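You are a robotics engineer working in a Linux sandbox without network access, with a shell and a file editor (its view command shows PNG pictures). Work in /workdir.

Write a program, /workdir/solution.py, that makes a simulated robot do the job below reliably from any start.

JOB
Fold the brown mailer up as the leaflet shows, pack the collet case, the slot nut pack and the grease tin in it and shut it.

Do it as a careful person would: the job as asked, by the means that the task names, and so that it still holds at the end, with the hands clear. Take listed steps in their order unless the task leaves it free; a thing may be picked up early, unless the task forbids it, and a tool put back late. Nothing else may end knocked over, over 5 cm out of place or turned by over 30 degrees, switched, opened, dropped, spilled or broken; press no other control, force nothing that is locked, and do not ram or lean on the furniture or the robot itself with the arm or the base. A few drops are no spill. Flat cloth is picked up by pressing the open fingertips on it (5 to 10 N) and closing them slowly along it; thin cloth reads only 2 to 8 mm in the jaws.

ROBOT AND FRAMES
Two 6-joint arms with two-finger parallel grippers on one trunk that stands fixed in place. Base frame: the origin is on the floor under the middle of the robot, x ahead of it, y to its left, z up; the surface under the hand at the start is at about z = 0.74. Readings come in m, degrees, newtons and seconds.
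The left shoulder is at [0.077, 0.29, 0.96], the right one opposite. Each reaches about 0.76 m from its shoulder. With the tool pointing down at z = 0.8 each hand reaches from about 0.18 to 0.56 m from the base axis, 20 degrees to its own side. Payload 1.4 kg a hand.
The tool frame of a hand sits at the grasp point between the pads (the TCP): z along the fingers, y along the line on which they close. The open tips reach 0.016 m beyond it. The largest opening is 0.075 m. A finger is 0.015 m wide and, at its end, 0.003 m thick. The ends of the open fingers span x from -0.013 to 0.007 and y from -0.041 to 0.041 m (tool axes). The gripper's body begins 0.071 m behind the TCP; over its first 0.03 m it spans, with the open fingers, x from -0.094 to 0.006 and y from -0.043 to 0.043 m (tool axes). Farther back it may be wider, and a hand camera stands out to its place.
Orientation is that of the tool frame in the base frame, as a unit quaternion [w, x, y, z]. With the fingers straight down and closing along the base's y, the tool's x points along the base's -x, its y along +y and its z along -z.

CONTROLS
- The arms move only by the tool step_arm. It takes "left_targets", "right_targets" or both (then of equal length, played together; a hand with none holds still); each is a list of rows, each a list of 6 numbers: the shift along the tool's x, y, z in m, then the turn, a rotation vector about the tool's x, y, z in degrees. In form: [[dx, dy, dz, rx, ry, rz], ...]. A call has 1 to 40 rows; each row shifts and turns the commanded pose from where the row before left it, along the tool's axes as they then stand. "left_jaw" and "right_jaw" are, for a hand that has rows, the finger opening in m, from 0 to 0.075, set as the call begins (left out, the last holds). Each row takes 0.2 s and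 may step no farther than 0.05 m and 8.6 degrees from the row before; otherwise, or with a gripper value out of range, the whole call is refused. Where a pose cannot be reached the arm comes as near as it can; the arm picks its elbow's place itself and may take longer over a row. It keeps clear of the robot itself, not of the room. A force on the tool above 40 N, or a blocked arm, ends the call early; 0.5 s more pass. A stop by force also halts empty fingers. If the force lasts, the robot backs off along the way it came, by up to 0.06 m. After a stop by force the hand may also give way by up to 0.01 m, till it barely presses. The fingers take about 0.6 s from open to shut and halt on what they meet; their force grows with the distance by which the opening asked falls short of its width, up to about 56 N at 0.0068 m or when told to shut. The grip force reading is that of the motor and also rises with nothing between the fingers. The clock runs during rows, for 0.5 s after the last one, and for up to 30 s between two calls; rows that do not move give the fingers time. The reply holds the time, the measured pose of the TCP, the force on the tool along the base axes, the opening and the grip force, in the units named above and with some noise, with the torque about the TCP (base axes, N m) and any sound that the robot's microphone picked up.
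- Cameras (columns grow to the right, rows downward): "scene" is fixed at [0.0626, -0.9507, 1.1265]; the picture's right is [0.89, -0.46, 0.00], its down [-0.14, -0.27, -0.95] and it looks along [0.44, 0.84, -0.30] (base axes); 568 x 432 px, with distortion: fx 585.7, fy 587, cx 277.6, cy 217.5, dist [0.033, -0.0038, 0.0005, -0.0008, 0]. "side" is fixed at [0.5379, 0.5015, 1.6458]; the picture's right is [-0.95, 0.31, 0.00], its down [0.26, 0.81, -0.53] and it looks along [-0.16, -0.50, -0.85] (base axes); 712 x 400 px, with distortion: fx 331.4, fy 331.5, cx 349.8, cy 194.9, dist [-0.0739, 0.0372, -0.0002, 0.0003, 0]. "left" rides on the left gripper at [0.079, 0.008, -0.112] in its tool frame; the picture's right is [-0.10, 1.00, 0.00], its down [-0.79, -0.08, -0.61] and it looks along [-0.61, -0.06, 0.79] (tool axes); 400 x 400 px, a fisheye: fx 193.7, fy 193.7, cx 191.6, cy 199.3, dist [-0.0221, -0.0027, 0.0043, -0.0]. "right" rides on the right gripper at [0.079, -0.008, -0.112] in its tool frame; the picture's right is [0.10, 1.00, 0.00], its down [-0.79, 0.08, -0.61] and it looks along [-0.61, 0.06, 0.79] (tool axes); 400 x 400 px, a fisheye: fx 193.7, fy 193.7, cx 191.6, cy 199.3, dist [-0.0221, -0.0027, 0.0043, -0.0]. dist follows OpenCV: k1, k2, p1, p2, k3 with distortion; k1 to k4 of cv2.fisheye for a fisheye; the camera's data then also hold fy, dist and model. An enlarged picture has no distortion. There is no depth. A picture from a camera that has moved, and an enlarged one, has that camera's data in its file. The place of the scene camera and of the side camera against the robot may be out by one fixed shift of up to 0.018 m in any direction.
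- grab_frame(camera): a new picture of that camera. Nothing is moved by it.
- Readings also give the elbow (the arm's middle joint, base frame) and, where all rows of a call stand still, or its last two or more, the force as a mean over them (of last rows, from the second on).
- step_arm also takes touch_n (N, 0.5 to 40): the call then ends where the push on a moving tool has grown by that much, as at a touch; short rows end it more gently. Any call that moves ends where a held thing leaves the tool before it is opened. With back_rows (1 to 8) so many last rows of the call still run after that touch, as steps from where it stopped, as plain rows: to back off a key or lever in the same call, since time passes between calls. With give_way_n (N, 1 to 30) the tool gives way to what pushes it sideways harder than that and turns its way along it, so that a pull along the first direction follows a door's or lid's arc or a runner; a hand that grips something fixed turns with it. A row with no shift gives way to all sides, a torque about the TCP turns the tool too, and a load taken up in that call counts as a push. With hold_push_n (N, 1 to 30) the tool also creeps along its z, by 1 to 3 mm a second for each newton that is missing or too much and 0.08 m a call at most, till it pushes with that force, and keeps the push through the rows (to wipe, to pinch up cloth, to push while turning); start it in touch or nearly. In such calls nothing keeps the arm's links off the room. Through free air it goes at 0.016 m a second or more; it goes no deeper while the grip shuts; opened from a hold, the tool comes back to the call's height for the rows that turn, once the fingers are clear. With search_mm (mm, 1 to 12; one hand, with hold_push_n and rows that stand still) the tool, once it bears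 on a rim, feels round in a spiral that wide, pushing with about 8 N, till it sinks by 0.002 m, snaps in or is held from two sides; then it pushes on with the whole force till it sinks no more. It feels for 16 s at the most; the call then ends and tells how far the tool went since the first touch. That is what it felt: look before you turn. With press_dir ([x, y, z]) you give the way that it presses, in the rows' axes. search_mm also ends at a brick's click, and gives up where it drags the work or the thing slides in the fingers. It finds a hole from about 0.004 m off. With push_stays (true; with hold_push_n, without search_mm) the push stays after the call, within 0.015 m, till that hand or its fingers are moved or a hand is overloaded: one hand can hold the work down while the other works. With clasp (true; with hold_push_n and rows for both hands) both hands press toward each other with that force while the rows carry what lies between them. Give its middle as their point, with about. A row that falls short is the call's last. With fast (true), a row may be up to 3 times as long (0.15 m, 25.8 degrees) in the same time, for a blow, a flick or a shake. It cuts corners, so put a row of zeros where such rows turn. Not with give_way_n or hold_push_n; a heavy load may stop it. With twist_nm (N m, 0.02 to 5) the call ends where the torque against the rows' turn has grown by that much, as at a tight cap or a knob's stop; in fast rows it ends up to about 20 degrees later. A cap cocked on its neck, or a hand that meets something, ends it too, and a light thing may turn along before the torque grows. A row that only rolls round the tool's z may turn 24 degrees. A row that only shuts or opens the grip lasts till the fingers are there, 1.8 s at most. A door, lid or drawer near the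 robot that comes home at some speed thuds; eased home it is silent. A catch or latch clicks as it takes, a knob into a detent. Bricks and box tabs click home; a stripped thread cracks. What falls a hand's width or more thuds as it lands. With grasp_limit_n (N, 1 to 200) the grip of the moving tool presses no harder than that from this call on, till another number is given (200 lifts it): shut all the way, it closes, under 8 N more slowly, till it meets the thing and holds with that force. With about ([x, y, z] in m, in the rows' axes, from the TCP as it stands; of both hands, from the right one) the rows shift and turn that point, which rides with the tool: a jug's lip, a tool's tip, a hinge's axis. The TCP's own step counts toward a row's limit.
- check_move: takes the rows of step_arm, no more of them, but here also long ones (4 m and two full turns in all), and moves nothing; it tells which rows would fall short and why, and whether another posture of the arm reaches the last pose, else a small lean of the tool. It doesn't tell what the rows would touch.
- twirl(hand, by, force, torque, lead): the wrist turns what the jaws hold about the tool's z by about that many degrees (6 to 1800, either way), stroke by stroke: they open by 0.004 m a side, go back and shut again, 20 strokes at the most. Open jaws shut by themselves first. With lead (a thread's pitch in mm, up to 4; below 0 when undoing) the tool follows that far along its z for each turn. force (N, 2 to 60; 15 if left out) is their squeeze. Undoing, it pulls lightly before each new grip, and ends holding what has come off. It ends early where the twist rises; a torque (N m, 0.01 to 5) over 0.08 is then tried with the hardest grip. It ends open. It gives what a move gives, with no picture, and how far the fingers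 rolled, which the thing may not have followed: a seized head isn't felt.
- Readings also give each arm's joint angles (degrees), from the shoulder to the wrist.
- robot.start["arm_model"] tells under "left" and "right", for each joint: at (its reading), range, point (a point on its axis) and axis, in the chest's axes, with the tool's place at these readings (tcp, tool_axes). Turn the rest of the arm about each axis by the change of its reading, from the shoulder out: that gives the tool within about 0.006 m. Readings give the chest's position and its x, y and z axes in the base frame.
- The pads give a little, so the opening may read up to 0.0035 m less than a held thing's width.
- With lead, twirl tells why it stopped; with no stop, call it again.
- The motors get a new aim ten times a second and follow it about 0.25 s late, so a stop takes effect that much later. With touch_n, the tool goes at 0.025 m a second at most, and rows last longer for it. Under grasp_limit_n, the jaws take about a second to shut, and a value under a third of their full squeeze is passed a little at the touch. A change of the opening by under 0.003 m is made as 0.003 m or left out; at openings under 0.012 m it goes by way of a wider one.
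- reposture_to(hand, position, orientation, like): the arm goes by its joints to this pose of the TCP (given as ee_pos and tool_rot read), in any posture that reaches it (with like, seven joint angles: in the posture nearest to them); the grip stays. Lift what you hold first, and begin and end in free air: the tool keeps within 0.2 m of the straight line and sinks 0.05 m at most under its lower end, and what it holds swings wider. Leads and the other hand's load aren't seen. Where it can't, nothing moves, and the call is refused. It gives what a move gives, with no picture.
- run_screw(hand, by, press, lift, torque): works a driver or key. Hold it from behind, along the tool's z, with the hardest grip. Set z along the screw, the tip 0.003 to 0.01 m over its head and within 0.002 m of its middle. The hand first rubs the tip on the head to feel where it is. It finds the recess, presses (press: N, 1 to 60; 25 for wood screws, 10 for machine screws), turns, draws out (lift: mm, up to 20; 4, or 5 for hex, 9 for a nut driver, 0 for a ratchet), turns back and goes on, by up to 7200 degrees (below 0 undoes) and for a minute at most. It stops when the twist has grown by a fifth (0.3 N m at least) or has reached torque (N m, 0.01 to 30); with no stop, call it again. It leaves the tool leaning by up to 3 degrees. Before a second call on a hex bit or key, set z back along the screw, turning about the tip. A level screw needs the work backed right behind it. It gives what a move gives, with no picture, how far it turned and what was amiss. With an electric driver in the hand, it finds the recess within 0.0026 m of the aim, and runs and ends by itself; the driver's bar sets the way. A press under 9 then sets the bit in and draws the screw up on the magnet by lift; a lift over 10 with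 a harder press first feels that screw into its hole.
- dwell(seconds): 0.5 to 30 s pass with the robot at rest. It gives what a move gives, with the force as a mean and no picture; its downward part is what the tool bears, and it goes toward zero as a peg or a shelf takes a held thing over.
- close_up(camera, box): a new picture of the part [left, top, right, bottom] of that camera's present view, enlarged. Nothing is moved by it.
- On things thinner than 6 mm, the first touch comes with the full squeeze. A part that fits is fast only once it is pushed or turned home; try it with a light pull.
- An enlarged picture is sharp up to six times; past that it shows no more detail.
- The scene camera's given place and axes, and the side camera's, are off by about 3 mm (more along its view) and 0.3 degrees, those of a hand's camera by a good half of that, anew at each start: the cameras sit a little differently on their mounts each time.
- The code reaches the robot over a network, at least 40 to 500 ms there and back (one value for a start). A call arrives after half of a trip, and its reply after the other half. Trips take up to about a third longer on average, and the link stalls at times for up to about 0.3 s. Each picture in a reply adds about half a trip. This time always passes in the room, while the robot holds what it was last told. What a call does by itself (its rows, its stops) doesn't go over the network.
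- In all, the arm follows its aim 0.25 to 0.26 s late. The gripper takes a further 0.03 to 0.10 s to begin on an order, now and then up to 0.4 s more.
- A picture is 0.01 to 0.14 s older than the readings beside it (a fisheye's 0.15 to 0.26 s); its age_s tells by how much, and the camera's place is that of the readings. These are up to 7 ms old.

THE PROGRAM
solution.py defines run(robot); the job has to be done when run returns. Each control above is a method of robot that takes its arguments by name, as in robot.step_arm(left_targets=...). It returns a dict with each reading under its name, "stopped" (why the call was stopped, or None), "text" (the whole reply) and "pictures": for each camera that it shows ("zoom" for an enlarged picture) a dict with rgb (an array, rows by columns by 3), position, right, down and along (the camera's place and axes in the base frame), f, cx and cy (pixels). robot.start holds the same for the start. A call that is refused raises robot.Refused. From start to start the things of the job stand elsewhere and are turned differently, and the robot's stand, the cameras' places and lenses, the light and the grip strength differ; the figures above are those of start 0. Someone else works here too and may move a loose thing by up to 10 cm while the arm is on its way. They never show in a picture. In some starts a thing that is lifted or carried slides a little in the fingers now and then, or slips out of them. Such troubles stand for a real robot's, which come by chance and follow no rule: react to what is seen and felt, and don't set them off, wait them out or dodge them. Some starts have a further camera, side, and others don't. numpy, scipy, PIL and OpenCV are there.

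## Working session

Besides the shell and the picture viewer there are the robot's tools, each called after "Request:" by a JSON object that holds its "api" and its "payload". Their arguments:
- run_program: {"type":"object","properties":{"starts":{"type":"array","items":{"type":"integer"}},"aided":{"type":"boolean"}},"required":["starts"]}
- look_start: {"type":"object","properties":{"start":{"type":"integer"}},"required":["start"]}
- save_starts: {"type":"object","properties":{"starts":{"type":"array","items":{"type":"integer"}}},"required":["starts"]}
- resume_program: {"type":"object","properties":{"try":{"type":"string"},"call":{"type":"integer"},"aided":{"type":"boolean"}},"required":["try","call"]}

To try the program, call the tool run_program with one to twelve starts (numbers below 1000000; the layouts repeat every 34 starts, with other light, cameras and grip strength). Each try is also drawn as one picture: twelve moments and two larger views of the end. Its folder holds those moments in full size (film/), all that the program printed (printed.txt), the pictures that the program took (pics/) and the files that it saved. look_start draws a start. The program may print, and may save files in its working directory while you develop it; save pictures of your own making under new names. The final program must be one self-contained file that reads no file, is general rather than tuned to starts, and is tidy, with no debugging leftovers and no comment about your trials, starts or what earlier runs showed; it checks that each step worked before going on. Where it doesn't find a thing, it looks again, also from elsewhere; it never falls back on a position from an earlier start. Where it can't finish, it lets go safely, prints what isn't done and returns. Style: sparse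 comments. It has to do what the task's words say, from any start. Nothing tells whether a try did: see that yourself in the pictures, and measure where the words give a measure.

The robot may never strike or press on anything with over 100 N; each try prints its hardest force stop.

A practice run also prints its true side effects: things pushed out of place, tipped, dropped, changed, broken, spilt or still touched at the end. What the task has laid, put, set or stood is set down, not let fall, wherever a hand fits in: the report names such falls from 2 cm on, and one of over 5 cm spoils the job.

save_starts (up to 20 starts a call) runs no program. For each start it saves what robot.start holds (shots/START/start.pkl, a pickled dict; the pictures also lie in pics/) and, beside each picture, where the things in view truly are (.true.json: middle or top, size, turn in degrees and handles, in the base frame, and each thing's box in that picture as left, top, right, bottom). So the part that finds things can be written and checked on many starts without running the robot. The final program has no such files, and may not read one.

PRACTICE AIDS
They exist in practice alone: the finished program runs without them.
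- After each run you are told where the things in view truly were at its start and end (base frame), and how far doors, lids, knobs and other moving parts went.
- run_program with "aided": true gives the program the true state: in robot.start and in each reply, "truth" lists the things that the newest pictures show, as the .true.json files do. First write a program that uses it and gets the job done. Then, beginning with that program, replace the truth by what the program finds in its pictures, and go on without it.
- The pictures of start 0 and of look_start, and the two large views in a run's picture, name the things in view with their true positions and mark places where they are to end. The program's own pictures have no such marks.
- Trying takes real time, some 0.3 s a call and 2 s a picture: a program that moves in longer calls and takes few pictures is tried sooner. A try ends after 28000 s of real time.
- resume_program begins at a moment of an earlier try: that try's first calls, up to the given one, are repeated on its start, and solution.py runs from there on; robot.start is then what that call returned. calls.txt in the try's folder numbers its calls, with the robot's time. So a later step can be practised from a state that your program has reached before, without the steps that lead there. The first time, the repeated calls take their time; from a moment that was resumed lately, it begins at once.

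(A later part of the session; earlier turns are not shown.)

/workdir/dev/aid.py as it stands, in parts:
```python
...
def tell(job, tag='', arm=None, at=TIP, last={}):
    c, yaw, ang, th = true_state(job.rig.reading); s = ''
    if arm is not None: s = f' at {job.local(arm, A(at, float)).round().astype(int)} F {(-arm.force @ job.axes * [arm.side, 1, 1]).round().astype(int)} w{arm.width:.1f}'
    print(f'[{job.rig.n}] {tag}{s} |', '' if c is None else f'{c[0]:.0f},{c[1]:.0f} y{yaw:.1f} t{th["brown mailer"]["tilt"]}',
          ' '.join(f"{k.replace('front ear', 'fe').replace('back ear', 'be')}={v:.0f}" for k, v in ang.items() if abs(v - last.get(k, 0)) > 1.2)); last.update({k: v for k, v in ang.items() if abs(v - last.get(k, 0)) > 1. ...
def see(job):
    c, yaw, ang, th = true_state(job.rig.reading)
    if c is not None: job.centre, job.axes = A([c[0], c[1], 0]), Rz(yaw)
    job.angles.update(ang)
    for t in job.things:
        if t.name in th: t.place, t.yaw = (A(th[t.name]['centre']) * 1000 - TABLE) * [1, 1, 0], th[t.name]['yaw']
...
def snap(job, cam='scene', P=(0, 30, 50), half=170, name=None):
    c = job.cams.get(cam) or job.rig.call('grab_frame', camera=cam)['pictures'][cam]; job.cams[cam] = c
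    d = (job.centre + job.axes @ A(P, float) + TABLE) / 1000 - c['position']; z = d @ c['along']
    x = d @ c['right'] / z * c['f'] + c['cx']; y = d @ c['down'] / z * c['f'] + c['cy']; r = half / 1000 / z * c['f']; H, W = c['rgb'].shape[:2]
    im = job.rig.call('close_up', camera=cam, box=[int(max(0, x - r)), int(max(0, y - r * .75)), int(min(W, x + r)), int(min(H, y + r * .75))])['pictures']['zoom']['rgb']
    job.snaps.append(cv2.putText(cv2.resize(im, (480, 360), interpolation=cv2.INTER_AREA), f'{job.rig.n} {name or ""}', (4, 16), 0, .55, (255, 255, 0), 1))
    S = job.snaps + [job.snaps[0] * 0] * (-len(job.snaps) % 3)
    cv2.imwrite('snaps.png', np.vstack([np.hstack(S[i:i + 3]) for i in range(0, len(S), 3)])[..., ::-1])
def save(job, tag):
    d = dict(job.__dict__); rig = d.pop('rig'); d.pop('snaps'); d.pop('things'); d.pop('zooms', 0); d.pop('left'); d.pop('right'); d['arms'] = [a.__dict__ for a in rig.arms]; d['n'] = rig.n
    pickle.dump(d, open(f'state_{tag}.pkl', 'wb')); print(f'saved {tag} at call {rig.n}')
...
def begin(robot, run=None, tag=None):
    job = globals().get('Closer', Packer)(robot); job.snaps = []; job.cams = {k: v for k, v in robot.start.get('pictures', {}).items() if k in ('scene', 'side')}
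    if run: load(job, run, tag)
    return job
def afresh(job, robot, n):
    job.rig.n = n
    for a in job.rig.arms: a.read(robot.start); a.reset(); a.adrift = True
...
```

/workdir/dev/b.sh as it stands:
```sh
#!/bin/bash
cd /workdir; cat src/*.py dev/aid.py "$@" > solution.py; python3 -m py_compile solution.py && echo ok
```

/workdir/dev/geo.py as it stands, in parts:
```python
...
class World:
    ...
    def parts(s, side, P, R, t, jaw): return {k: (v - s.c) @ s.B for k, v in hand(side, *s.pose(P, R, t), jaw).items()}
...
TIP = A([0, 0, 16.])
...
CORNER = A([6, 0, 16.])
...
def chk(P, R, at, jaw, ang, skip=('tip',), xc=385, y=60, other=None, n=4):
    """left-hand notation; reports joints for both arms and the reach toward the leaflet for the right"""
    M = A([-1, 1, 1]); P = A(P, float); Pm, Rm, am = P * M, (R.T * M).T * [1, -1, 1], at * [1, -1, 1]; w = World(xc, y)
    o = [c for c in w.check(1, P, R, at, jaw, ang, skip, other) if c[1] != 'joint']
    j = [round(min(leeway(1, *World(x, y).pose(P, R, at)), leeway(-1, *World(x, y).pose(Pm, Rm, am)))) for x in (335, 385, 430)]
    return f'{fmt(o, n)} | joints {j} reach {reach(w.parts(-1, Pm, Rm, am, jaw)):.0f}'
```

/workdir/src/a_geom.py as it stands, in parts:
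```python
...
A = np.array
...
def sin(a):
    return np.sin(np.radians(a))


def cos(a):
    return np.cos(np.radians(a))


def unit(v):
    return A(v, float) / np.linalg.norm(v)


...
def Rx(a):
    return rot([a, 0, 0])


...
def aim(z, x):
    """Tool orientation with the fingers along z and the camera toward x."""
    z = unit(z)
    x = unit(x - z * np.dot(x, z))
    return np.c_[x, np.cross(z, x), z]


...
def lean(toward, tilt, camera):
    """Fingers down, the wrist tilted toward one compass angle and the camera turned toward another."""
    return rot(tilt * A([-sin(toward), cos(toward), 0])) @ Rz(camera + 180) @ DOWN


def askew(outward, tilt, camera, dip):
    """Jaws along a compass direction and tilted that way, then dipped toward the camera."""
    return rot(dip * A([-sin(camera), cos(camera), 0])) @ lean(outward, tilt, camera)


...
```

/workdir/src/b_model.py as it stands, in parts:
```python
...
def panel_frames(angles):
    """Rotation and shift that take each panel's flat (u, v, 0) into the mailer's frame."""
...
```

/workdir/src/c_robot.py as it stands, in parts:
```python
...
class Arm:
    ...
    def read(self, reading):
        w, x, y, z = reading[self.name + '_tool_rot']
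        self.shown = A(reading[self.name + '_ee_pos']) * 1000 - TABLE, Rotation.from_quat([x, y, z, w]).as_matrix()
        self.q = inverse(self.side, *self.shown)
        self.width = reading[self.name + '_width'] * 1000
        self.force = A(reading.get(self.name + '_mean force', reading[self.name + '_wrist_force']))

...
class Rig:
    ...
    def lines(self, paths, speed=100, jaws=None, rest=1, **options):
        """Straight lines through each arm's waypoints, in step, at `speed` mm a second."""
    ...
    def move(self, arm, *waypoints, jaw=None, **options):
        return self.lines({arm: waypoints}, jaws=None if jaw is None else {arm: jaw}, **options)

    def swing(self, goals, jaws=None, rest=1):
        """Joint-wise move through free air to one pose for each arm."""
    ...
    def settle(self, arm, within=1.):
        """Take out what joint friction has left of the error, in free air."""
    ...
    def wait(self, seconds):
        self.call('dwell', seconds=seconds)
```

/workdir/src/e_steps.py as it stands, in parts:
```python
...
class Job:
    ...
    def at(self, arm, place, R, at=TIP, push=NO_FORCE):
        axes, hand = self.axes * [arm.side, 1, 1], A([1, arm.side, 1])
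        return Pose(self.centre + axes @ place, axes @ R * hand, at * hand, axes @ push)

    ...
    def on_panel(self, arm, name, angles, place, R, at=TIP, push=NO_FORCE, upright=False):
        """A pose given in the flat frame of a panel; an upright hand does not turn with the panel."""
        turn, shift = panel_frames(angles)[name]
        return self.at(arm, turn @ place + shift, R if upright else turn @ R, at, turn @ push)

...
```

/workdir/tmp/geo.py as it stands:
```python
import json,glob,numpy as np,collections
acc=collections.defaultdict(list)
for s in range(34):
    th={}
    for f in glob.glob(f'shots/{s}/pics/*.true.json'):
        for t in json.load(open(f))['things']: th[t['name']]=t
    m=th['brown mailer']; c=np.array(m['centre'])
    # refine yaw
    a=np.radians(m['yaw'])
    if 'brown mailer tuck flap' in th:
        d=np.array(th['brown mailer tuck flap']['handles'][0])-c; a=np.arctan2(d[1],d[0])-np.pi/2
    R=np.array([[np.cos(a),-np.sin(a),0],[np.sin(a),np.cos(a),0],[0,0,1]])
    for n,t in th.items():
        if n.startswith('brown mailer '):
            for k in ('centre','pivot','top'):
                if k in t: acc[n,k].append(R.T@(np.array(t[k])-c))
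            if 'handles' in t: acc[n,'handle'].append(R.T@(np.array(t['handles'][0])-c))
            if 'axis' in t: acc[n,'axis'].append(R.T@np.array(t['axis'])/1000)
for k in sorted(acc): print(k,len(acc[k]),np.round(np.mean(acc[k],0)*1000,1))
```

```bash
cd /workdir && cat > src/g_close.py <<'E'


# ---------------------------------------------------------------- shutting
class Closer(Packer):
    def both(self, pose, *stages, **options):
        return self.rig.lines({arm: [pose(arm, *stage) for stage in stages] for arm in self.rig.arms}, **options)

    def tuck_wings(self):
        """Each hand pinches a wing, turns it in and tips the lid till the wing's root is inside the box."""
        rig, back, start = self.rig, self.angles['back'], self.angles.get('lid', 0)

        def pose(arm, lid, wing, skew, out=0, aside=0):
            way = A([cos(skew), -sin(skew), 0])
            return self.on_panel(arm, 'wingL', {'back': back, 'lid': lid, 'wingL': wing}, (-108, 180, -aside) - unit((1, -1, 0)) * out, aim(way, A([0, -1, 0])))

        rig.swing({arm: pose(arm, start, 0, 45, 60) for arm in rig.arms}, {arm: 36 for arm in rig.arms})
        self.both(pose, (start, 0, 45), speed=60)
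        for arm in rig.arms:
            rig.settle(arm)
        self.both(pose, (start, 0, 45), jaws={arm: 0 for arm in rig.arms}, rest=4)
        tell(self, 'pinched', self.left); tell(self, 'pinched', self.right)
        self.both(pose, (start, 30, 45), (0, 60, 48), (2, 91, 52), speed=60)
        tell(self, 'over', self.left)
        for lid in (12, 24, 36):
            self.both(pose, (lid, 91, 53), speed=40)
            tell(self, f'lid {lid}', self.left)
        rig.wait(5)
        self.both(pose, (29, 88, 53), speed=40)
        tell(self, 'eased', self.left)
        self.both(pose, (29, 86, 53), jaws={arm: 18 for arm in rig.arms}, rest=3)
        tell(self, 'open', self.left)
        self.both(pose, (28, 86, 58, 30), (20, 80, 62, 45, 30), speed=60)
        tell(self, 'out', self.left)
E
cat > dev/x2.py <<'E'
def run(robot):
    job = begin(robot, '061_start9', 'e'); rig = job.rig; L, R = rig.arms
    afresh(job, robot, 255); see(job); job.angles.update(back=89, lid=1)
    job.tuck_wings()
    rig.lines({a: [job.at(a, (-200, -30, 130), askew(180, 20, -90, 26))] for a in rig.arms}); rig.wait(5); tell(job)
    snap(job, 'side', (0, 0, 40), 150); snap(job, 'scene', (0, 0, 60), 170); see(job)
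    save(job, 'w')
E
dev/b.sh dev/x2.py
```

```text
ok
```

Request:
{"api": "resume_program", "payload": {"try": "062_start9", "call": 255, "aided": true}}

```text
start 9: the program ran to its end; ended at 642 s after 23 calls; force stops 0; side effects: none; picture: runs/064_start9/film.png
truly, at the start (base frame, m): brown mailer middle [0.358, 0.008, 0.741], turned -91.0 degrees; collet case middle [0.331, -0.247, 0.75], turned 106.0 degrees; brown mailer inside top [0.362, 0.008, 0.743], turned -91.0 degrees; slot nut pack middle [0.457, -0.354, 0.751], turned -76.0 degrees; grease tin middle [0.347, 0.286, 0.749], turned -118.0 degrees; brown mailer right inner wall middle [0.354, -0.171, 0.741], turned to 0.0 degrees (shut 90.0, open 0.0); brown mailer right wall top middle [0.354, -0.142, 0.741], turned to 0.0 degrees (shut 90.0, open 0.0); brown mailer left front ear middle [0.281, 0.123, 0.741], turned to -0.0 degrees (shut 90.0, open 0.0); brown mailer left outer wall middle [0.361, 0.128, 0.741], turned to -0.0 degrees (shut 90.0, open 0.0); brown mailer left wall top middle [0.361, 0.158, 0.741], turned to 0.0 degrees (shut 90.0, open 0.0); brown mailer right outer wall middle [0.355, -0.112, 0.741], turned to -0.0 degrees (shut 90.0, open 0.0); brown mailer left inner wall middle [0.362, 0.187, 0.741], turned to 0.0 degrees (shut 90.0, open 0.0); brown mailer front wall middle [0.278, 0.01, 0.741], turned to 0.0 degrees (shut 90.0, open 0.0); brown mailer right front ear middle [0.276, -0.104, 0.741], turned to -0.0 degrees (shut 90.0, open 0.0); brown mailer right back ear middle [0.434, -0.107, 0.741], turned to 0.0 degrees (shut 90.0, open 0.0); brown mailer left back ear middle [0.44, 0.12, 0.741], turned to 0.0 degrees (shut 90.0, open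 0.0)
truly, at the end (base frame, m): brown mailer middle [0.392, 0.027, 0.741], turned -88.0 degrees; collet case middle [0.387, -0.024, 0.753], turned -177.0 degrees; brown mailer inside top [0.396, 0.028, 0.743], turned -88.0 degrees; slot nut pack middle [0.386, 0.026, 0.754], turned 3.0 degrees; grease tin middle [0.378, 0.077, 0.752], turned -132.0 degrees; brown mailer right lid wing middle [0.42, -0.066, 0.843], turned to 52.1 degrees (shut 90.0, open 0.0); brown mailer left lid wing middle [0.414, 0.121, 0.842], turned to 54.0 degrees (shut 90.0, open 0.0); brown mailer left wall top middle [0.389, 0.118, 0.795], turned to 83.6 degrees (shut 90.0, open 0.0); brown mailer right wall top middle [0.394, -0.063, 0.795], turned to 79.6 degrees (shut 90.0, open 0.0); brown mailer left outer wall middle [0.389, 0.121, 0.768], turned to 89.5 degrees (shut 90.0, open 0.0); brown mailer right outer wall middle [0.395, -0.066, 0.768], turned to 89.6 degrees (shut 90.0, open 0.0); brown mailer left inner wall middle [0.389, 0.114, 0.769], turned to 95.6 degrees (shut 90.0, open 0.0); brown mailer right inner wall middle [0.394, -0.059, 0.77], turned to 99.5 degrees (shut 90.0, open 0.0); brown mailer tuck flap middle [0.414, 0.028, 0.918], turned to -1.0 degrees (shut 90.0, open 0.0); brown mailer lid middle [0.432, 0.029, 0.845], turned to 13.8 degrees (shut 90.0, open 0.0); brown mailer front wall middle [0.338, 0.026, 0.768], turned to 89.4 degrees (shut 90.0, open 0.0)
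truly, parts that move: brown mailer right inner wall turns from 90 (shut) to 0 (open) degrees: 0 at the start, 0 to 99.5 on the way, 99.5 at the end; brown mailer right wall top turns from 90 (shut) to 0 (open) degrees: 0 at the start, 0 to 79.6 on the way, 79.6 at the end; brown mailer left front ear turns from 90 (shut) to 0 (open) degrees: -0 at the start, -0 to -0 on the way, -0 at the end; brown mailer left outer wall turns from 90 (shut) to 0 (open) degrees: -0 at the start, -0 to 89.5 on the way, 89.5 at the end; brown mailer left wall top turns from 90 (shut) to 0 (open) degrees: 0 at the start, 0 to 83.6 on the way, 83.6 at the end; brown mailer right outer wall turns from 90 (shut) to 0 (open) degrees: -0 at the start, -0 to 89.6 on the way, 89.6 at the end; brown mailer left inner wall turns from 90 (shut) to 0 (open) degrees: 0 at the start, 0 to 95.6 on the way, 95.6 at the end; brown mailer front wall turns from 90 (shut) to 0 (open) degrees: 0 at the start, 0 to 89.4 on the way, 89.4 at the end
[266] pinched at [-107   55  129] F [ 0  0 -1] w2.0 | 396,29 y-86.9 t0 back=89 outerL=90 topL=84 innerL=96 outerR=90 topR=80 innerR=100
[266] pinched at [-107   54  129] F [-1  1  0] w2.0 | 396,29 y-86.9 t0 
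[267] over at [-80  31 130] F [ 1 -1  0] w2.0 | 392,28 y-87.9 t0 lid=-4 wingL=91 wingR=90
[268] lid 12 at [-81  18 126] F [-1 -2  0] w2.0 | 393,27 y-87.2 t0 back=90 lid=4
[269] lid 24 at [-81   4 118] F [ 0  1 -4] w2.0 | 393,27 y-87.6 t0 front=89 lid=15
[270] lid 36 at [-80  -6 107] F [-1  1 -2] w2.0 | 394,28 y-87.9 t0 lid=29 wingL=93
[272] eased at [-82   1 113] F [ 1  1 -1] w2.0 | 394,28 y-87.9 t0 lid=22 wingL=90 wingR=87
[273] open at [-86  -1 110] F [-1 -1  0] w18.0 | 394,28 y-87.9 t0 lid=19 wingL=73 wingR=71
[274] out at [-123  -28  137] F [0 0 1] w18.0 | 392,27 y-88.2 t0 lid=14 wingL=54 wingR=52
[276]  | 392,27 y-88.2 t0 
saved w at call 278
```

```bash
cd /workdir && cat > tmp/c3.py <<'E'
exec(open('/workdir/dev/geo.py').read())
box={'front':89,'back':89,'front earL':90,'back earL':90,'front earR':90,'back earR':90,'outerL':90,'topL':85,'innerL':95,'outerR':90,'topR':85,'innerR':95,'wingL':87,'wingR':87}
M=A([-1,1,1]); w=World(385,60)
def mir(P,R,at): return A(P,float)*M,(R.T*M).T*[1,-1,1],at*[1,-1,1]
def Apose(lid,R):
    T,t=panel_frames(dict(box,lid=lid))['lid']; return T@A([-35,167,-4.5])+t,R,CORNER
ang=dict(box,lid=32); T,t=panel_frames(ang)['wingL']; sk=53
pin=w.parts(-1,*mir(T@A([-108,180,0])+t,T@aim((cos(sk),-sin(sk),0),A([0,-1,0])),TIP),3)
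for Ra in (lean(180,35,180),lean(185,40,185),lean(170,35,185)):
    print('A',chk(*Apose(32,Ra),0,ang,(('tip','lid'),),other=pin))
    for lid,tuck,P,al in ((89,0,(0,-88,57),0),(88,50,(0,-80,16),5),(80,78,(0,-68,24),20),(55,95,(0,-60,60),30),(55,115,(0,-42,62),30),(65,112,(0,-45,50),22)):
        a=dict(box,lid=lid,tuck=tuck); Rb=Rx(al)@lean(180,25,180)
        print('   B',lid,tuck,chk(P,Rb,CORNER,0,a,(('tip','tuck'),('f','tuck')),other=w.parts(-1,*mir(*Apose(lid,Ra)),0)))
E
python3 tmp/c3.py
```

```text
A body-tuck 1, fm-lid 3, fp-lid 7, fm-tuck 9 | joints [56, 50, 44] reach -78
   B 89 0 body-other 3, fp-other 18, arm-other 22, tip-front 28 | joints [40, 49, 58] reach -465
   B 88 50 arm-other 2, body-other 3, fp-front 12, fp-lid 15 | joints [35, 44, 53] reach -452
   B 80 78 tip-front 9, fp-front 10, fm-front 15, fp-lid 18 | joints [26, 34, 42] reach -479
   B 55 95 tip-front 6, fp-front 15, fm-front 15, body-lid 36 | joints [24, 30, 37] reach -503
   B 55 115 tip-front 10, fm-front 12, fp-front 16, fp-lid 19 | joints [26, 33, 41] reach -493
   B 65 112 fm-front 1, tip-front 2, fp-lid 5, body-other 6 | joints [30, 38, 46] reach -478
A body-tuck -0, fm-lid 2, fm-tuck 5, fp-lid 6 | joints [53, 52, 52] reach -76
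   B 89 0 body-other 4, fp-other 16, arm-other 25, tip-front 28 | joints [40, 49, 58] reach -465
   B 88 50 body-other 3, arm-other 5, fp-front 12, fp-lid 15 | joints [35, 44, 53] reach -452
   B 80 78 tip-front 9, fp-front 10, fm-front 15, fp-lid 18 | joints [26, 34, 42] reach -479
   B 55 95 tip-front 6, fp-front 15, fm-front 15, body-lid 36 | joints [24, 30, 37] reach -503
   B 55 115 tip-front 10, fm-front 12, fp-front 16, fp-lid 19 | joints [26, 33, 41] reach -493
   B 65 112 fm-front 1, tip-front 2, body-other 4, fp-lid 5 | joints [30, 38, 46] reach -478
A fm-lid 4, fp-lid 8, body-tuck 8, fm-tuck 14 | joints [46, 39, 32] reach -74
   B 89 0 body-other 12, tip-front 28, fp-front 29, arm-other 29 | joints [40, 49, 58] reach -465
   B 88 50 arm-other 10, fp-front 12, body-other 12, fp-lid 15 | joints [35, 44, 53] reach -452
   B 80 78 tip-front 9, fp-front 10, fm-front 15, fp-lid 18 | joints [26, 34, 42] reach -479
   B 55 95 tip-front 6, fp-front 15, fm-front 15, body-lid 36 | joints [24, 30, 37] reach -503
   B 55 115 tip-front 10, fm-front 12, fp-front 16, fp-lid 19 | joints [26, 33, 41] reach -493
   B 65 112 fm-front 1, tip-front 2, fp-lid 5, fp-front 6 | joints [30, 38, 46] reach -478
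```

```bash
cd /workdir && cat > src/g_close.py <<'E'


# ---------------------------------------------------------------- shutting
class Closer(Packer):
    def both(self, pose, *stages, **options):
        return self.rig.lines({arm: [pose(arm, *stage) for stage in stages] for arm in self.rig.arms}, **options)

    def on_lid(self, lid, push=0., gap=0, draw=0., along=60):
        """The right fingertips on the outside of the lid."""
        return self.on_panel(self.right, 'lid', {'back': 90, 'lid': lid}, (-40, 107 + along, -4 - gap), lean(172, 46, 180), CORNER, A([0, draw, push]), True)

    def tuck_wings(self):
        """Each hand pinches a wing, turns it in and tips the lid; then the right hand presses the lid down."""
        rig, (L, R), back, start = self.rig, self.rig.arms, self.angles['back'], self.angles.get('lid', 0)

        def pose(arm, lid, wing, skew, draw=0, out=0, aside=0):
            way = A([cos(skew), -sin(skew), 0])
            pose = self.on_panel(arm, 'wingL', {'back': back, 'lid': lid, 'wingL': wing}, (-108, 180, -aside) - unit((1, -1, 0)) * out, aim(way, A([0, -1, 0])))
            pose.push += self.axes @ Rx(lid) @ A([0, -.9, -.6]) * draw
            return pose

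        def let_go(arm):
            rig.move(arm, pose(arm, 33, 86, 53), jaw=18, rest=3)
            rig.move(arm, pose(arm, 32, 86, 58, 0, 30), pose(arm, 20, 80, 62, 0, 45, 50), speed=60)

        rig.swing({arm: pose(arm, start, 0, 45, 0, 60) for arm in rig.arms}, {arm: 36 for arm in rig.arms})
        self.both(pose, (start, 0, 45), speed=60)
        for arm in rig.arms:
            rig.settle(arm)
        self.both(pose, (start, 0, 45), jaws={arm: 0 for arm in rig.arms}, rest=4)
        tell(self, 'pinched', L); tell(self, 'pinched', R)
        self.both(pose, (start, 30, 45), (3, 60, 48), (6, 91, 52, .6), speed=60)
        tell(self, 'over', L)
        self.both(pose, (14, 91, 53, 1.3), (36, 91, 53, 1.5), speed=40)
        tell(self, 'tipped', L)
        rig.wait(4)
        rig.lines({L: [pose(L, 36, 90, 53, 2.8)], R: [pose(R, 35, 88, 53)]}, speed=40)
        let_go(R)
        tell(self, 'right off', L)
        rig.swing({R: self.at(R, (-170, 45, 150), lean(172, 40, 180), CORNER)}, {R: 0})
        rig.move(R, self.on_lid(33, 0, 18, 0, 70), self.on_lid(33, 0, 0, 0, 70), speed=60, rest=0)
        rig.lines({L: [pose(L, 35, 88, 53)], R: [self.on_lid(35, 3, 0, -1, 70)]}, speed=25)
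        tell(self, 'right on', R, CORNER)
        let_go(L)
        tell(self, 'left off', R, CORNER)
        for step in ((50, 4.5, 0, -2, 70), (70, 5, 0, -1.5, 70), (88, 5.5, 0, 0, 70)):
            rig.move(R, self.on_lid(*step), speed=40)
            tell(self, f'{step}', R, CORNER)

    def tuck_flap(self):
        """Bend the flap down over the front wall, carry its edge up and over that wall, and press the lid home."""
        rig, (L, R) = self.rig, self.rig.arms

        def finger(v, z, tilt, forward=0., up=0.):
            return self.at(L, (-2, v, z), Rx(tilt) @ lean(180, 33, 180), CORNER + [0, 0, 0], A([0, forward, up]))

        rig.swing({L: finger(-90, 85, 0)}, {L: 0})
        rig.move(L, finger(-88, 60, 0), speed=50)
        for left, right in (((-88, 50, 0, .5, -4), (88, 8)), ((-86, 38, 0, 2, -4), (88, 8)), ((-81, 28, 8, 3.5, -3), (87, 6)),
                            ((-82, 16, 15, 3, -1), (87, 3)),
                            ((-70, 23, 24, 4.2, 0), (80, 2, 0, .5, 70)), ((-65, 38, 30, 4.5, 1), (72, 1.5, 0, 1, 70)), ((-62, 58, 30, 4.5, 1), (58, 1.5, 0, 1, 70)),
                            ((-47, 62, 30, 4.5, .5), (56, 2, 0, 1, 70)), ((-46, 55, 30, 4.5, -1), (64, 6, 0, 1, 70)), ((-50, 52, 32, 3.5, -1), (74, 9, 0, 1, 70))):
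            rig.lines({L: [finger(*left)], R: [self.on_lid(*right) if len(right) > 2 else self.on_lid(*right, 0, 0, 70)]}, speed=30)
            tell(self, f'{left}', L, CORNER)
        snap(self, 'scene', (0, -20, 60), 110)
        rig.move(L, finger(-62, 62, 32), finger(-80, 90, 25), speed=40)
        tell(self, 'left off', L, CORNER)
        for step in ((82, 10), (90, 13), (90, 18)):
            rig.move(R, self.on_lid(*step, 0, 0, 70), speed=30)
            tell(self, f'{step}', R, CORNER)
        rig.wait(8)
        rig.move(R, self.on_lid(90, 0, 0, 0, 70), self.on_lid(90, 0, 50, 0, 70), speed=30)
        tell(self, 'off')
E
cat > dev/x2.py <<'E'
def run(robot):
    job = begin(robot, '061_start9', 'e'); rig = job.rig; L, R = rig.arms
    afresh(job, robot, 255); see(job); job.angles.update(back=89, lid=1)
    job.tuck_wings(); see(job)
    snap(job, 'scene', (0, 0, 60), 140); save(job, 'w')
    job.tuck_flap(); rig.wait(10); tell(job); snap(job, 'scene', (0, 0, 60), 140)
E
dev/b.sh dev/x2.py
```

```text
ok
```

Request:
{"api": "resume_program", "payload": {"try": "062_start9", "call": 255, "aided": true}}

```text
start 9: the program ran to its end; ended at 699 s after 44 calls; force stops 0; side effects: none; picture: runs/065_start9/film.png
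truly, at the start (base frame, m): brown mailer middle [0.358, 0.008, 0.741], turned -91.0 degrees; collet case middle [0.331, -0.247, 0.75], turned 106.0 degrees; brown mailer inside top [0.362, 0.008, 0.743], turned -91.0 degrees; slot nut pack middle [0.457, -0.354, 0.751], turned -76.0 degrees; grease tin middle [0.347, 0.286, 0.749], turned -118.0 degrees; brown mailer right inner wall middle [0.354, -0.171, 0.741], turned to 0.0 degrees (shut 90.0, open 0.0); brown mailer right wall top middle [0.354, -0.142, 0.741], turned to 0.0 degrees (shut 90.0, open 0.0); brown mailer left front ear middle [0.281, 0.123, 0.741], turned to -0.0 degrees (shut 90.0, open 0.0); brown mailer left outer wall middle [0.361, 0.128, 0.741], turned to -0.0 degrees (shut 90.0, open 0.0); brown mailer left wall top middle [0.361, 0.158, 0.741], turned to 0.0 degrees (shut 90.0, open 0.0); brown mailer right outer wall middle [0.355, -0.112, 0.741], turned to -0.0 degrees (shut 90.0, open 0.0); brown mailer left inner wall middle [0.362, 0.187, 0.741], turned to 0.0 degrees (shut 90.0, open 0.0); brown mailer front wall middle [0.278, 0.01, 0.741], turned to 0.0 degrees (shut 90.0, open 0.0); brown mailer right front ear middle [0.276, -0.104, 0.741], turned to -0.0 degrees (shut 90.0, open 0.0); brown mailer right back ear middle [0.434, -0.107, 0.741], turned to 0.0 degrees (shut 90.0, open 0.0); brown mailer left back ear middle [0.44, 0.12, 0.741], turned to 0.0 degrees (shut 90.0, open 0.0)
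truly, at the end (base frame, m): brown mailer middle [0.339, 0.044, 0.741], turned -134.0 degrees; collet case middle [0.303, 0.007, 0.753], turned 139.0 degrees; brown mailer inside top [0.341, 0.042, 0.743], turned -134.0 degrees; slot nut pack middle [0.335, 0.047, 0.754], turned -43.0 degrees; grease tin middle [0.368, 0.09, 0.752], turned -178.0 degrees; brown mailer lid middle [0.367, 0.017, 0.845], turned to 13.5 degrees (shut 90.0, open 0.0); brown mailer right lid wing middle [0.292, -0.041, 0.842], turned to 51.0 degrees (shut 90.0, open 0.0); brown mailer tuck flap middle [0.354, 0.03, 0.918], turned to -1.3 degrees (shut 90.0, open 0.0); brown mailer right wall top middle [0.276, -0.021, 0.795], turned to 79.7 degrees (shut 90.0, open 0.0); brown mailer front wall middle [0.3, 0.082, 0.768], turned to 90.7 degrees (shut 90.0, open 0.0); brown mailer right inner wall middle [0.279, -0.018, 0.77], turned to 99.4 degrees (shut 90.0, open 0.0); brown mailer back wall middle [0.377, 0.007, 0.768], turned to 91.2 degrees (shut 90.0, open 0.0); brown mailer right outer wall middle [0.274, -0.023, 0.768], turned to 89.6 degrees (shut 90.0, open 0.0); brown mailer right back ear middle [0.298, -0.041, 0.766], turned to 89.5 degrees (shut 90.0, open 0.0); brown mailer left lid wing middle [0.421, 0.095, 0.842], turned to 53.2 degrees (shut 90.0, open 0.0); brown mailer left wall top middle [0.401, 0.11, 0.795], turned to 83.6 degrees (shut 90.0, open 0.0)
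truly, parts that move: brown mailer right inner wall turns from 90 (shut) to 0 (open) degrees: 0 at the start, 0 to 99.5 on the way, 99.4 at the end; brown mailer right wall top turns from 90 (shut) to 0 (open) degrees: 0 at the start, 0 to 79.7 on the way, 79.7 at the end; brown mailer left front ear turns from 90 (shut) to 0 (open) degrees: -0 at the start, -0 to 89.5 on the way, 89.5 at the end; brown mailer left outer wall turns from 90 (shut) to 0 (open) degrees: -0 at the start, -0 to 89.5 on the way, 89.5 at the end; brown mailer left wall top turns from 90 (shut) to 0 (open) degrees: 0 at the start, 0 to 83.6 on the way, 83.6 at the end; brown mailer right outer wall turns from 90 (shut) to 0 (open) degrees: -0 at the start, -0 to 89.6 on the way, 89.6 at the end; brown mailer left inner wall turns from 90 (shut) to 0 (open) degrees: 0 at the start, 0 to 95.6 on the way, 95.5 at the end; brown mailer front wall turns from 90 (shut) to 0 (open) degrees: 0 at the start, 0 to 91 on the way, 90.7 at the end
[263] pinched at [-109   54  125] F [ 0  0 -2] w2.0 | 396,28 y-86.3 t0 back=89 outerL=90 topL=84 innerL=96 outerR=90 topR=80 innerR=100
[263] pinched at [-107   54  128] F [-1  0  0] w2.0 | 396,28 y-86.3 t0 
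[264] over at [-80  23 125] F [0 0 0] w2.0 | 390,27 y-87.5 t0 lid=-1 wingL=91 wingR=90
[265] tipped at [-81  -8 103] F [-1  1 -2] w2.0 | 391,28 y-88.2 t0 front=89 lid=28 wingL=93
[269] right off at [-80  -8 102] F [-1  2 -6] w2.0 | 393,27 y-87.2 t0 back=90 wingL=91 wingR=81
[272] right on at [-42  18 113] F [ 1 -3 -2] w0.0 | 393,27 y-87.2 t0 lid=26 wingL=89
[274] left off at [-42  18 113] F [ 0 -4 -2] w0.0 | 393,27 y-87.2 t0 wingL=79
[275] (50, 4.5, 0, -2, 70) at [-42  20 104] F [-1 -5 -3] w0.0 | 393,27 y-87.2 t0 
[276] (70, 5, 0, -1.5, 70) at [-41  25  92] F [ 0 -5 -5] w0.0 | 393,27 y-87.2 t0 
[277] (88, 5.5, 0, 0, 70) at [-41  24  75] F [  2  -3 -10] w0.0 | 384,27 y-90.0 t0 wingR=79
saved w at call 278
[281] (-88, 50, 0, 0.5, -4) at [-11 -95  41] F [0 0 0] w0.0 | 372,29 y-91.2 t0 feL=90
[282] (-86, 38, 0, 2, -4) at [-10 -84  31] F [ 1  1 -1] w0.0 | 372,29 y-91.2 t0 
[283] (-81, 28, 8, 3.5, -3) at [-10 -74  28] F [ 0  1 -1] w0.0 | 368,30 y-92.4 t0 lid=25
[284] (-82, 16, 15, 3, -1) at [ -5 -74  19] F [ 1  1 -1] w0.0 | 367,30 y-91.8 t0 
[285] (-70, 23, 24, 4.2, 0) at [ -7 -73  20] F [1 4 0] w0.0 | 367,29 y-94.5 t2 lid=24
[286] (-65, 38, 30, 4.5, 1) at [-21 -66  29] F [1 3 1] w0.0 | 372,28 y-113.5 t2 front=91 lid=22 wingR=76
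[287] (-62, 58, 30, 4.5, 1) at [  2 -44  76] F [1 0 1] w0.0 | 367,28 y-122.3 t0 lid=18 wingL=53 wingR=51
[288] (-47, 62, 30, 4.5, 0.5) at [  2 -21  83] F [0 1 0] w0.0 | 365,29 y-122.3 t0 
[289] (-46, 55, 30, 4.5, -1) at [  2 -22  77] F [ 0  1 -2] w0.0 | 355,32 y-126.3 t0 lid=19 tuck=-1
[290] (-50, 52, 32, 3.5, -1) at [ -5 -36  60] F [ 0 -1 -1] w0.0 | 339,42 y-134.1 t0 lid=14
[292] left off at [ -3 -80  91] F [-1  0  0] w0.0 | 339,42 y-134.1 t0 
[293] (82, 10) at [-71 -45  30] F [0 0 0] w0.0 | 339,42 y-134.5 t0 
[294] (90, 13) at [-79 -43  15] F [0 0 0] w0.0 | 339,42 y-134.5 t0 
[295] (90, 18) at [-93 -51   0] F [ 0  0 -2] w0.0 | 339,42 y-134.5 t0 
[297] off | 339,44 y-134.1 t0 
[298]  | 339,44 y-134.1 t0
```

```bash
cd /workdir && python3 - <<'E'
import cv2,glob
f=sorted(glob.glob('runs/065_start9/pics/*zoom*.png')); print(f)
im=cv2.imread(f[0]); print(im.shape); cv2.imwrite('tmp/a.png',cv2.resize(im,None,fx=900/im.shape[1],fy=900/im.shape[1],interpolation=cv2.INTER_CUBIC))
E
```

```text
['runs/065_start9/pics/307_zoom.png', 'runs/065_start9/pics/331_zoom.png', 'runs/065_start9/pics/345_zoom.png', 'runs/065_start9/pics/354_zoom.png']
(434, 568, 3)
```

View /workdir/tmp/a.png

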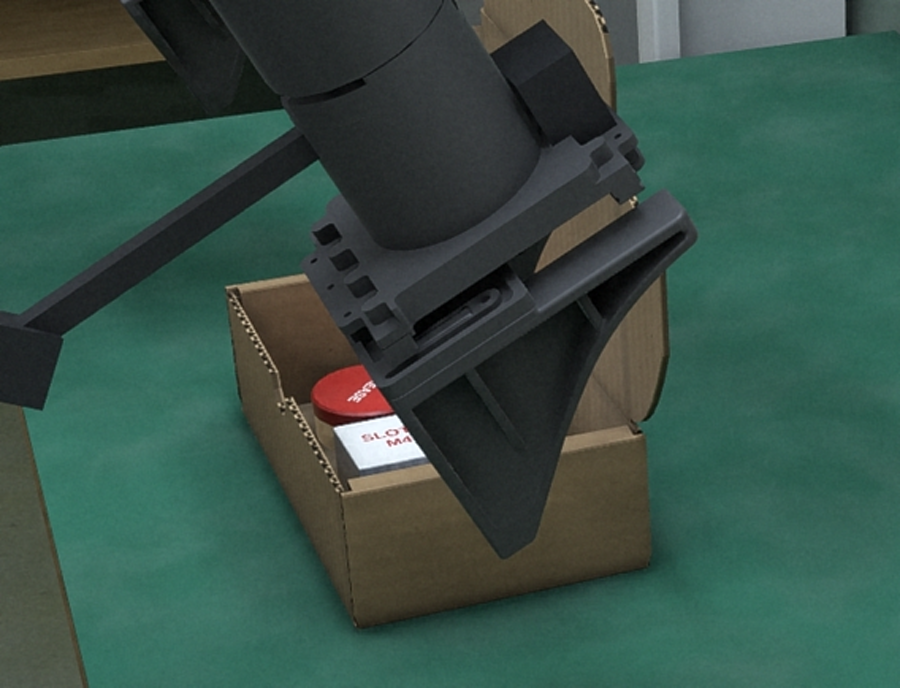

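```bash
cd /workdir && python3 - <<'E'
import cv2,glob
im=cv2.imread('runs/065_start9/pics/331_zoom.png'); cv2.imwrite('tmp/a.png',cv2.resize(im,None,fx=900/im.shape[1],fy=900/im.shape[1],interpolation=cv2.INTER_CUBIC))
E
```

```text
(no output)
```

View /workdir/tmp/a.png

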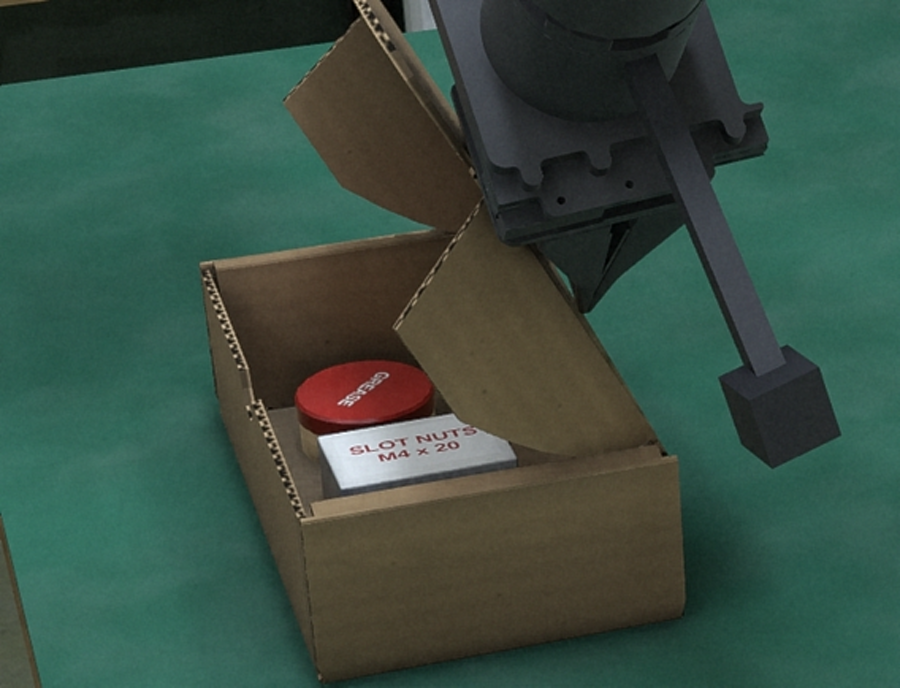

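```bash
cd /workdir && python3 - <<'E'
s=open('src/g_close.py').read()
s=s.replace("def pose(arm, lid, wing, skew, draw=0, out=0, aside=0):","def pose(arm, lid, wing, draw=0, out=0, aside=0, skew=54):")
a=s.index("        def let_go(arm):"); b=s.index("    def tuck_flap(self):")
s=s[:a]+'''        def let_go(arm):
            rig.move(arm, pose(arm, 40, 87), jaw=18, rest=3)
            rig.move(arm, pose(arm, 39, 87, 0, 30, 0, 58), pose(arm, 25, 80, 0, 45, 50, 62), speed=60)

        rig.swing({arm: pose(arm, start, 0, 0, 60) for arm in rig.arms}, {arm: 36 for arm in rig.arms})
        self.both(pose, (start, 0), speed=60)
        for arm in rig.arms:
            rig.settle(arm)
        self.both(pose, (start, 0), jaws={arm: 0 for arm in rig.arms}, rest=4)
        tell(self, 'pinched', L); tell(self, 'pinched', R)
        self.both(pose, (start, 30), (3, 60), (6, 91, .6), speed=60)
        tell(self, 'over', L)
        self.both(pose, (14, 91, 1), (41, 91, 1), speed=40)
        tell(self, 'tipped', L)
        rig.wait(4)
        rig.lines({L: [pose(L, 41, 90, 2)], R: [pose(R, 40, 88)]}, speed=40)
        let_go(R)
        tell(self, 'right off', L)
        rig.swing({R: self.at(R, (-170, 45, 150), lean(172, 40, 180), CORNER)}, {R: 0})
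        rig.move(R, self.on_lid(39, 0, 18, 0, 70), self.on_lid(39, 0, 0, 0, 70), speed=60, rest=0)
        rig.lines({L: [pose(L, 41, 88)], R: [self.on_lid(41, 3.5, 0, -1, 70)]}, speed=25)
        tell(self, 'right on', R, CORNER)
        let_go(L)
        tell(self, 'left off', R, CORNER)
        for step in ((55, 5, 0, -1, 70), (70, 5.5, 0, -1, 70), (88, 6, 0, 0, 70)):
            rig.move(R, self.on_lid(*step), speed=40)
            tell(self, f'{step}', R, CORNER)

'''+s[b:]
open('src/g_close.py','w').write(s)
E
sed -i 's/    job.tuck_flap(); rig.wait/    if job.angles["lid"] < 75: return\n    job.tuck_flap(); rig.wait/' dev/x2.py; dev/b.sh dev/x2.py
```

```text
ok
```

Request:
{"api": "resume_program", "payload": {"try": "062_start9", "call": 255, "aided": true}}

```text
start 9: the program ran to its end; ended at 700 s after 45 calls; force stops 0; side effects: none; picture: runs/066_start9/film.png
truly, at the start (base frame, m): brown mailer middle [0.358, 0.008, 0.741], turned -91.0 degrees; collet case middle [0.331, -0.247, 0.75], turned 106.0 degrees; brown mailer inside top [0.362, 0.008, 0.743], turned -91.0 degrees; slot nut pack middle [0.457, -0.354, 0.751], turned -76.0 degrees; grease tin middle [0.347, 0.286, 0.749], turned -118.0 degrees; brown mailer right inner wall middle [0.354, -0.171, 0.741], turned to 0.0 degrees (shut 90.0, open 0.0); brown mailer right wall top middle [0.354, -0.142, 0.741], turned to 0.0 degrees (shut 90.0, open 0.0); brown mailer left front ear middle [0.281, 0.123, 0.741], turned to -0.0 degrees (shut 90.0, open 0.0); brown mailer left outer wall middle [0.361, 0.128, 0.741], turned to -0.0 degrees (shut 90.0, open 0.0); brown mailer left wall top middle [0.361, 0.158, 0.741], turned to 0.0 degrees (shut 90.0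, open 0.0); brown mailer right outer wall middle [0.355, -0.112, 0.741], turned to -0.0 degrees (shut 90.0, open 0.0); brown mailer left inner wall middle [0.362, 0.187, 0.741], turned to 0.0 degrees (shut 90.0, open 0.0); brown mailer front wall middle [0.278, 0.01, 0.741], turned to 0.0 degrees (shut 90.0, open 0.0); brown mailer right front ear middle [0.276, -0.104, 0.741], turned to -0.0 degrees (shut 90.0, open 0.0); brown mailer right back ear middle [0.434, -0.107, 0.741], turned to 0.0 degrees (shut 90.0, open 0.0); brown mailer left back ear middle [0.44, 0.12, 0.741], turned to 0.0 degrees (shut 90.0, open 0.0)
truly, at the end (base frame, m): brown mailer middle [0.47, 0.057, 0.741], turned -92.0 degrees; collet case middle [0.457, 0.003, 0.753], turned 178.0 degrees; brown mailer inside top [0.474, 0.057, 0.743], turned -92.0 degrees; slot nut pack middle [0.461, 0.056, 0.754], turned -1.0 degrees; grease tin middle [0.455, 0.109, 0.752], turned -134.0 degrees; brown mailer tuck flap middle [0.408, 0.059, 0.845], turned to 21.3 degrees (shut 90.0, open 0.0); brown mailer right lid wing middle [0.464, -0.026, 0.802], turned to 87.9 degrees (shut 90.0, open 0.0); brown mailer right wall top middle [0.466, -0.033, 0.795], turned to 79.5 degrees (shut 90.0, open 0.0); brown mailer right inner wall middle [0.466, -0.029, 0.77], turned to 99.6 degrees (shut 90.0, open 0.0); brown mailer right outer wall middle [0.466, -0.036, 0.768], turned to 89.6 degrees (shut 90.0, open 0.0); brown mailer lid middle [0.477, 0.057, 0.819], turned to 62.2 degrees (shut 90.0, open 0.0); brown mailer front wall middle [0.416, 0.059, 0.768], turned to 90.8 degrees (shut 90.0, open 0.0); brown mailer back wall middle [0.523, 0.055, 0.768], turned to 90.2 degrees (shut 90.0, open 0.0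); brown mailer left lid wing middle [0.47, 0.14, 0.802], turned to 87.9 degrees (shut 90.0, open 0.0); brown mailer left wall top middle [0.473, 0.147, 0.795], turned to 83.7 degrees (shut 90.0, open 0.0); brown mailer left inner wall middle [0.473, 0.143, 0.769], turned to 95.5 degrees (shut 90.0, open 0.0)
truly, parts that move: brown mailer right inner wall turns from 90 (shut) to 0 (open) degrees: 0 at the start, 0 to 99.6 on the way, 99.6 at the end; brown mailer right wall top turns from 90 (shut) to 0 (open) degrees: 0 at the start, 0 to 79.6 on the way, 79.5 at the end; brown mailer left front ear turns from 90 (shut) to 0 (open) degrees: -0 at the start, -0 to -0 on the way, -0 at the end; brown mailer left outer wall turns from 90 (shut) to 0 (open) degrees: -0 at the start, -0 to 89.5 on the way, 89.5 at the end; brown mailer left wall top turns from 90 (shut) to 0 (open) degrees: 0 at the start, 0 to 83.7 on the way, 83.7 at the end; brown mailer right outer wall turns from 90 (shut) to 0 (open) degrees: -0 at the start, -0 to 89.6 on the way, 89.6 at the end; brown mailer left inner wall turns from 90 (shut) to 0 (open) degrees: 0 at the start, 0 to 95.6 on the way, 95.5 at the end; brown mailer front wall turns from 90 (shut) to 0 (open) degrees: 0 at the start, 0 to 91.6 on the way, 90.8 at the end
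[264] pinched at [-108   54  126] F [ 1  1 -2] w2.0 | 396,29 y-86.9 t0 back=89 outerL=90 topL=84 innerL=96 outerR=90 topR=80 innerR=100
[264] pinched at [-109   54  126] F [ 0 -1  0] w2.0 | 396,29 y-86.9 t0 
[265] over at [-80  22 124] F [1 0 0] w2.0 | 399,28 y-87.4 t0 back=91 lid=4 wingL=91 wingR=90
[266] tipped at [-81 -14  93] F [ 0  1 -3] w2.0 | 398,28 y-87.1 t0 front=89 lid=38
[270] right off at [-81 -14  92] F [-2  1 -2] w2.0 | 397,27 y-87.2 t0 wingL=90 wingR=86
[273] right on at [-41   9 108] F [-1 -3 -1] w0.0 | 397,27 y-87.2 t0 wingL=88
[275] left off at [-41   9 107] F [-1 -4 -2] w0.0 | 397,27 y-87.2 t0 wingL=86
[276] (55, 5, 0, -1, 70) at [-42  -3  93] F [-1 -3 -2] w0.0 | 397,27 y-87.2 t0 lid=53 wingL=88 wingR=88
[277] (70, 5.5, 0, -1, 70) at [-45  -5  78] F [ 0 -3 -3] w0.0 | 397,27 y-87.2 t0 lid=66
[278] (88, 6, 0, 0, 70) at [-45 -11  55] F [ 1 -1 -6] w0.0 | 397,27 y-87.2 t0 lid=88
saved w at call 279
[282] (-88, 50, 0, 0.5, -4) at [ -5 -89  50] F [ 2  1 -7] w0.0 | 397,27 y-86.9 t0 tuck=11
[283] (-86, 38, 0, 2, -4) at [ -5 -86  40] F [ 1  4 -7] w0.0 | 397,27 y-86.9 t0 front=91 tuck=28
[284] (-81, 28, 8, 3.5, -3) at [ -6 -81  34] F [ 3  4 -7] w0.0 | 397,27 y-86.9 t0 lid=86 tuck=42
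[285] (-82, 16, 15, 3, -1) at [  4 -81  26] F [ 2  5 -7] w0.0 | 397,27 y-86.9 t0 tuck=50
[286] (-70, 23, 24, 4.2, 0) at [  3 -50  40] F [0 1 0] w0.0 | 436,31 y-88.2 t0 tuck=29
[287] (-65, 38, 30, 4.5, 1) at [  3 -39  62] F [-1  0  0] w0.0 | 437,31 y-87.5 t0 lid=81 tuck=24
[288] (-62, 58, 30, 4.5, 1) at [  3 -35  82] F [0 0 2] w0.0 | 437,31 y-87.6 t0 lid=79
[289] (-47, 62, 30, 4.5, 0.5) at [  0 -22  83] F [ 1  2 -1] w0.0 | 437,31 y-87.7 t0 
[290] (-46, 55, 30, 4.5, -1) at [ -3 -25  69] F [ 0 -1 -1] w0.0 | 437,31 y-87.7 t0 
[291] (-50, 52, 32, 3.5, -1) at [ -7 -35  61] F [0 1 0] w0.0 | 437,31 y-87.7 t0 lid=83 tuck=28
[293] left off at [ -3 -79  91] F [-1  0  0] w0.0 | 437,31 y-87.6 t0 
[294] (82, 10) at [-64 -52  37] F [ 0  2 -2] w0.0 | 437,31 y-87.6 t0 lid=87 tuck=32
[295] (90, 13) at [-68 -51  20] F [-1  1 -3] w0.0 | 438,31 y-86.9 t0 tuck=40
[296] (90, 18) at [-83 -57   4] F [ 0  1 -2] w0.0 | 439,31 y-86.3 t0 tuck=36
[298] off | 470,57 y-92.4 t0 lid=62 tuck=21
[299]  | 470,57 y-92.4 t0
```

```bash
cd /workdir && python3 - <<'E'
s=open('src/g_close.py').read()
s=s[:s.index("    def tuck_flap(self):")]+'''    def tuck_flap(self):
        """Bend the flap down over the front wall, carry its edge up and over that wall, and press the lid home."""
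        rig, (L, R) = self.rig, self.rig.arms

        def finger(lid, tuck, push=0., lift=0., gap=0):
            return self.on_panel(R, 'tuck', {'back': 90, 'lid': lid, 'tuck': tuck}, (-2, 248, -4.5 - gap),
                                 Rx(20) @ lean(180, 30, 180), CORNER, A([0, -lift, push]), True)

        def prop(v, z=42, push=0.):
            return self.at(L, (-12, v, z), Rx(-10) @ lean(180, 35, 180), CORNER, push * A([0, -1, -.4]))

        rig.swing({R: finger(88, 0, gap=30)}, {R: 0})
        rig.move(R, finger(88, 0, gap=8), speed=50, rest=0)
        rig.move(R, finger(88, 0, 2), finger(89, 10, 5.5), finger(88, 30, 6), speed=25)
        tell(self, 'bent', R, CORNER)
        rig.move(L, self.on_lid(88), self.on_lid(88, 0, 25), prop(72, 80), prop(70), speed=60, rest=0)
        rig.move(L, prop(58.5), prop(58.5, push=2), speed=25)
        tell(self, 'prop', L, CORNER)
        for step in ((87, 50, 6.3, 1.5), (83, 70, 6.2, 2.3), (78, 82, 5.8, 2.4), (70, 92, 5.5, 1.8), (60, 103, 5.5, 1), (58, 113, 5.5, 0),
                     (68, 113, 5.5, -2), (74, 110, 5, -2.5)):
            rig.lines({R: [finger(*step)], L: [prop(58.5, push=3.2)]}, speed=30)
            tell(self, f'{step} {np.round((finger(*step).place - self.centre) @ self.axes)}', R, CORNER)
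        snap(self, 'scene', (0, -20, 60), 110)
        rig.lines({R: [finger(74, 108), finger(70, 105, gap=25)], L: [prop(58.5), prop(72)]}, speed=30)
        tell(self, 'off', R, CORNER)
        rig.move(L, prop(72, 100), self.on_lid(74, 0, 20, 0, 90), speed=60, rest=0)
        for step in ((74, 2), (82, 6), (90, 9), (90, 15)):
            rig.move(L, self.on_lid(*step, 0, 0, 90), speed=30)
            tell(self, f'{step}', L, CORNER)
        rig.wait(8)
        rig.move(L, self.on_lid(90, 0, 0, 0, 90), self.on_lid(90, 0, 50, 0, 90), speed=30)
        tell(self, 'off')
'''
s=s.replace('''"""The right fingertips on the outside of the lid."""
        return self.on_panel(self.right,''','''"""The left fingertips on the outside of the lid."""
        return self.on_panel(self.left,''').replace("along=60","along=70")
a=s.index("    def tuck_wings"); b=s.index("    def tuck_flap")
t=s[a:b].replace("rig, (L, R), back","rig, (R, L), back")
s=s[:a]+t+s[b:]
open('src/g_close.py','w').write(s)
E
dev/b.sh dev/x2.py
```

```text
ok
```

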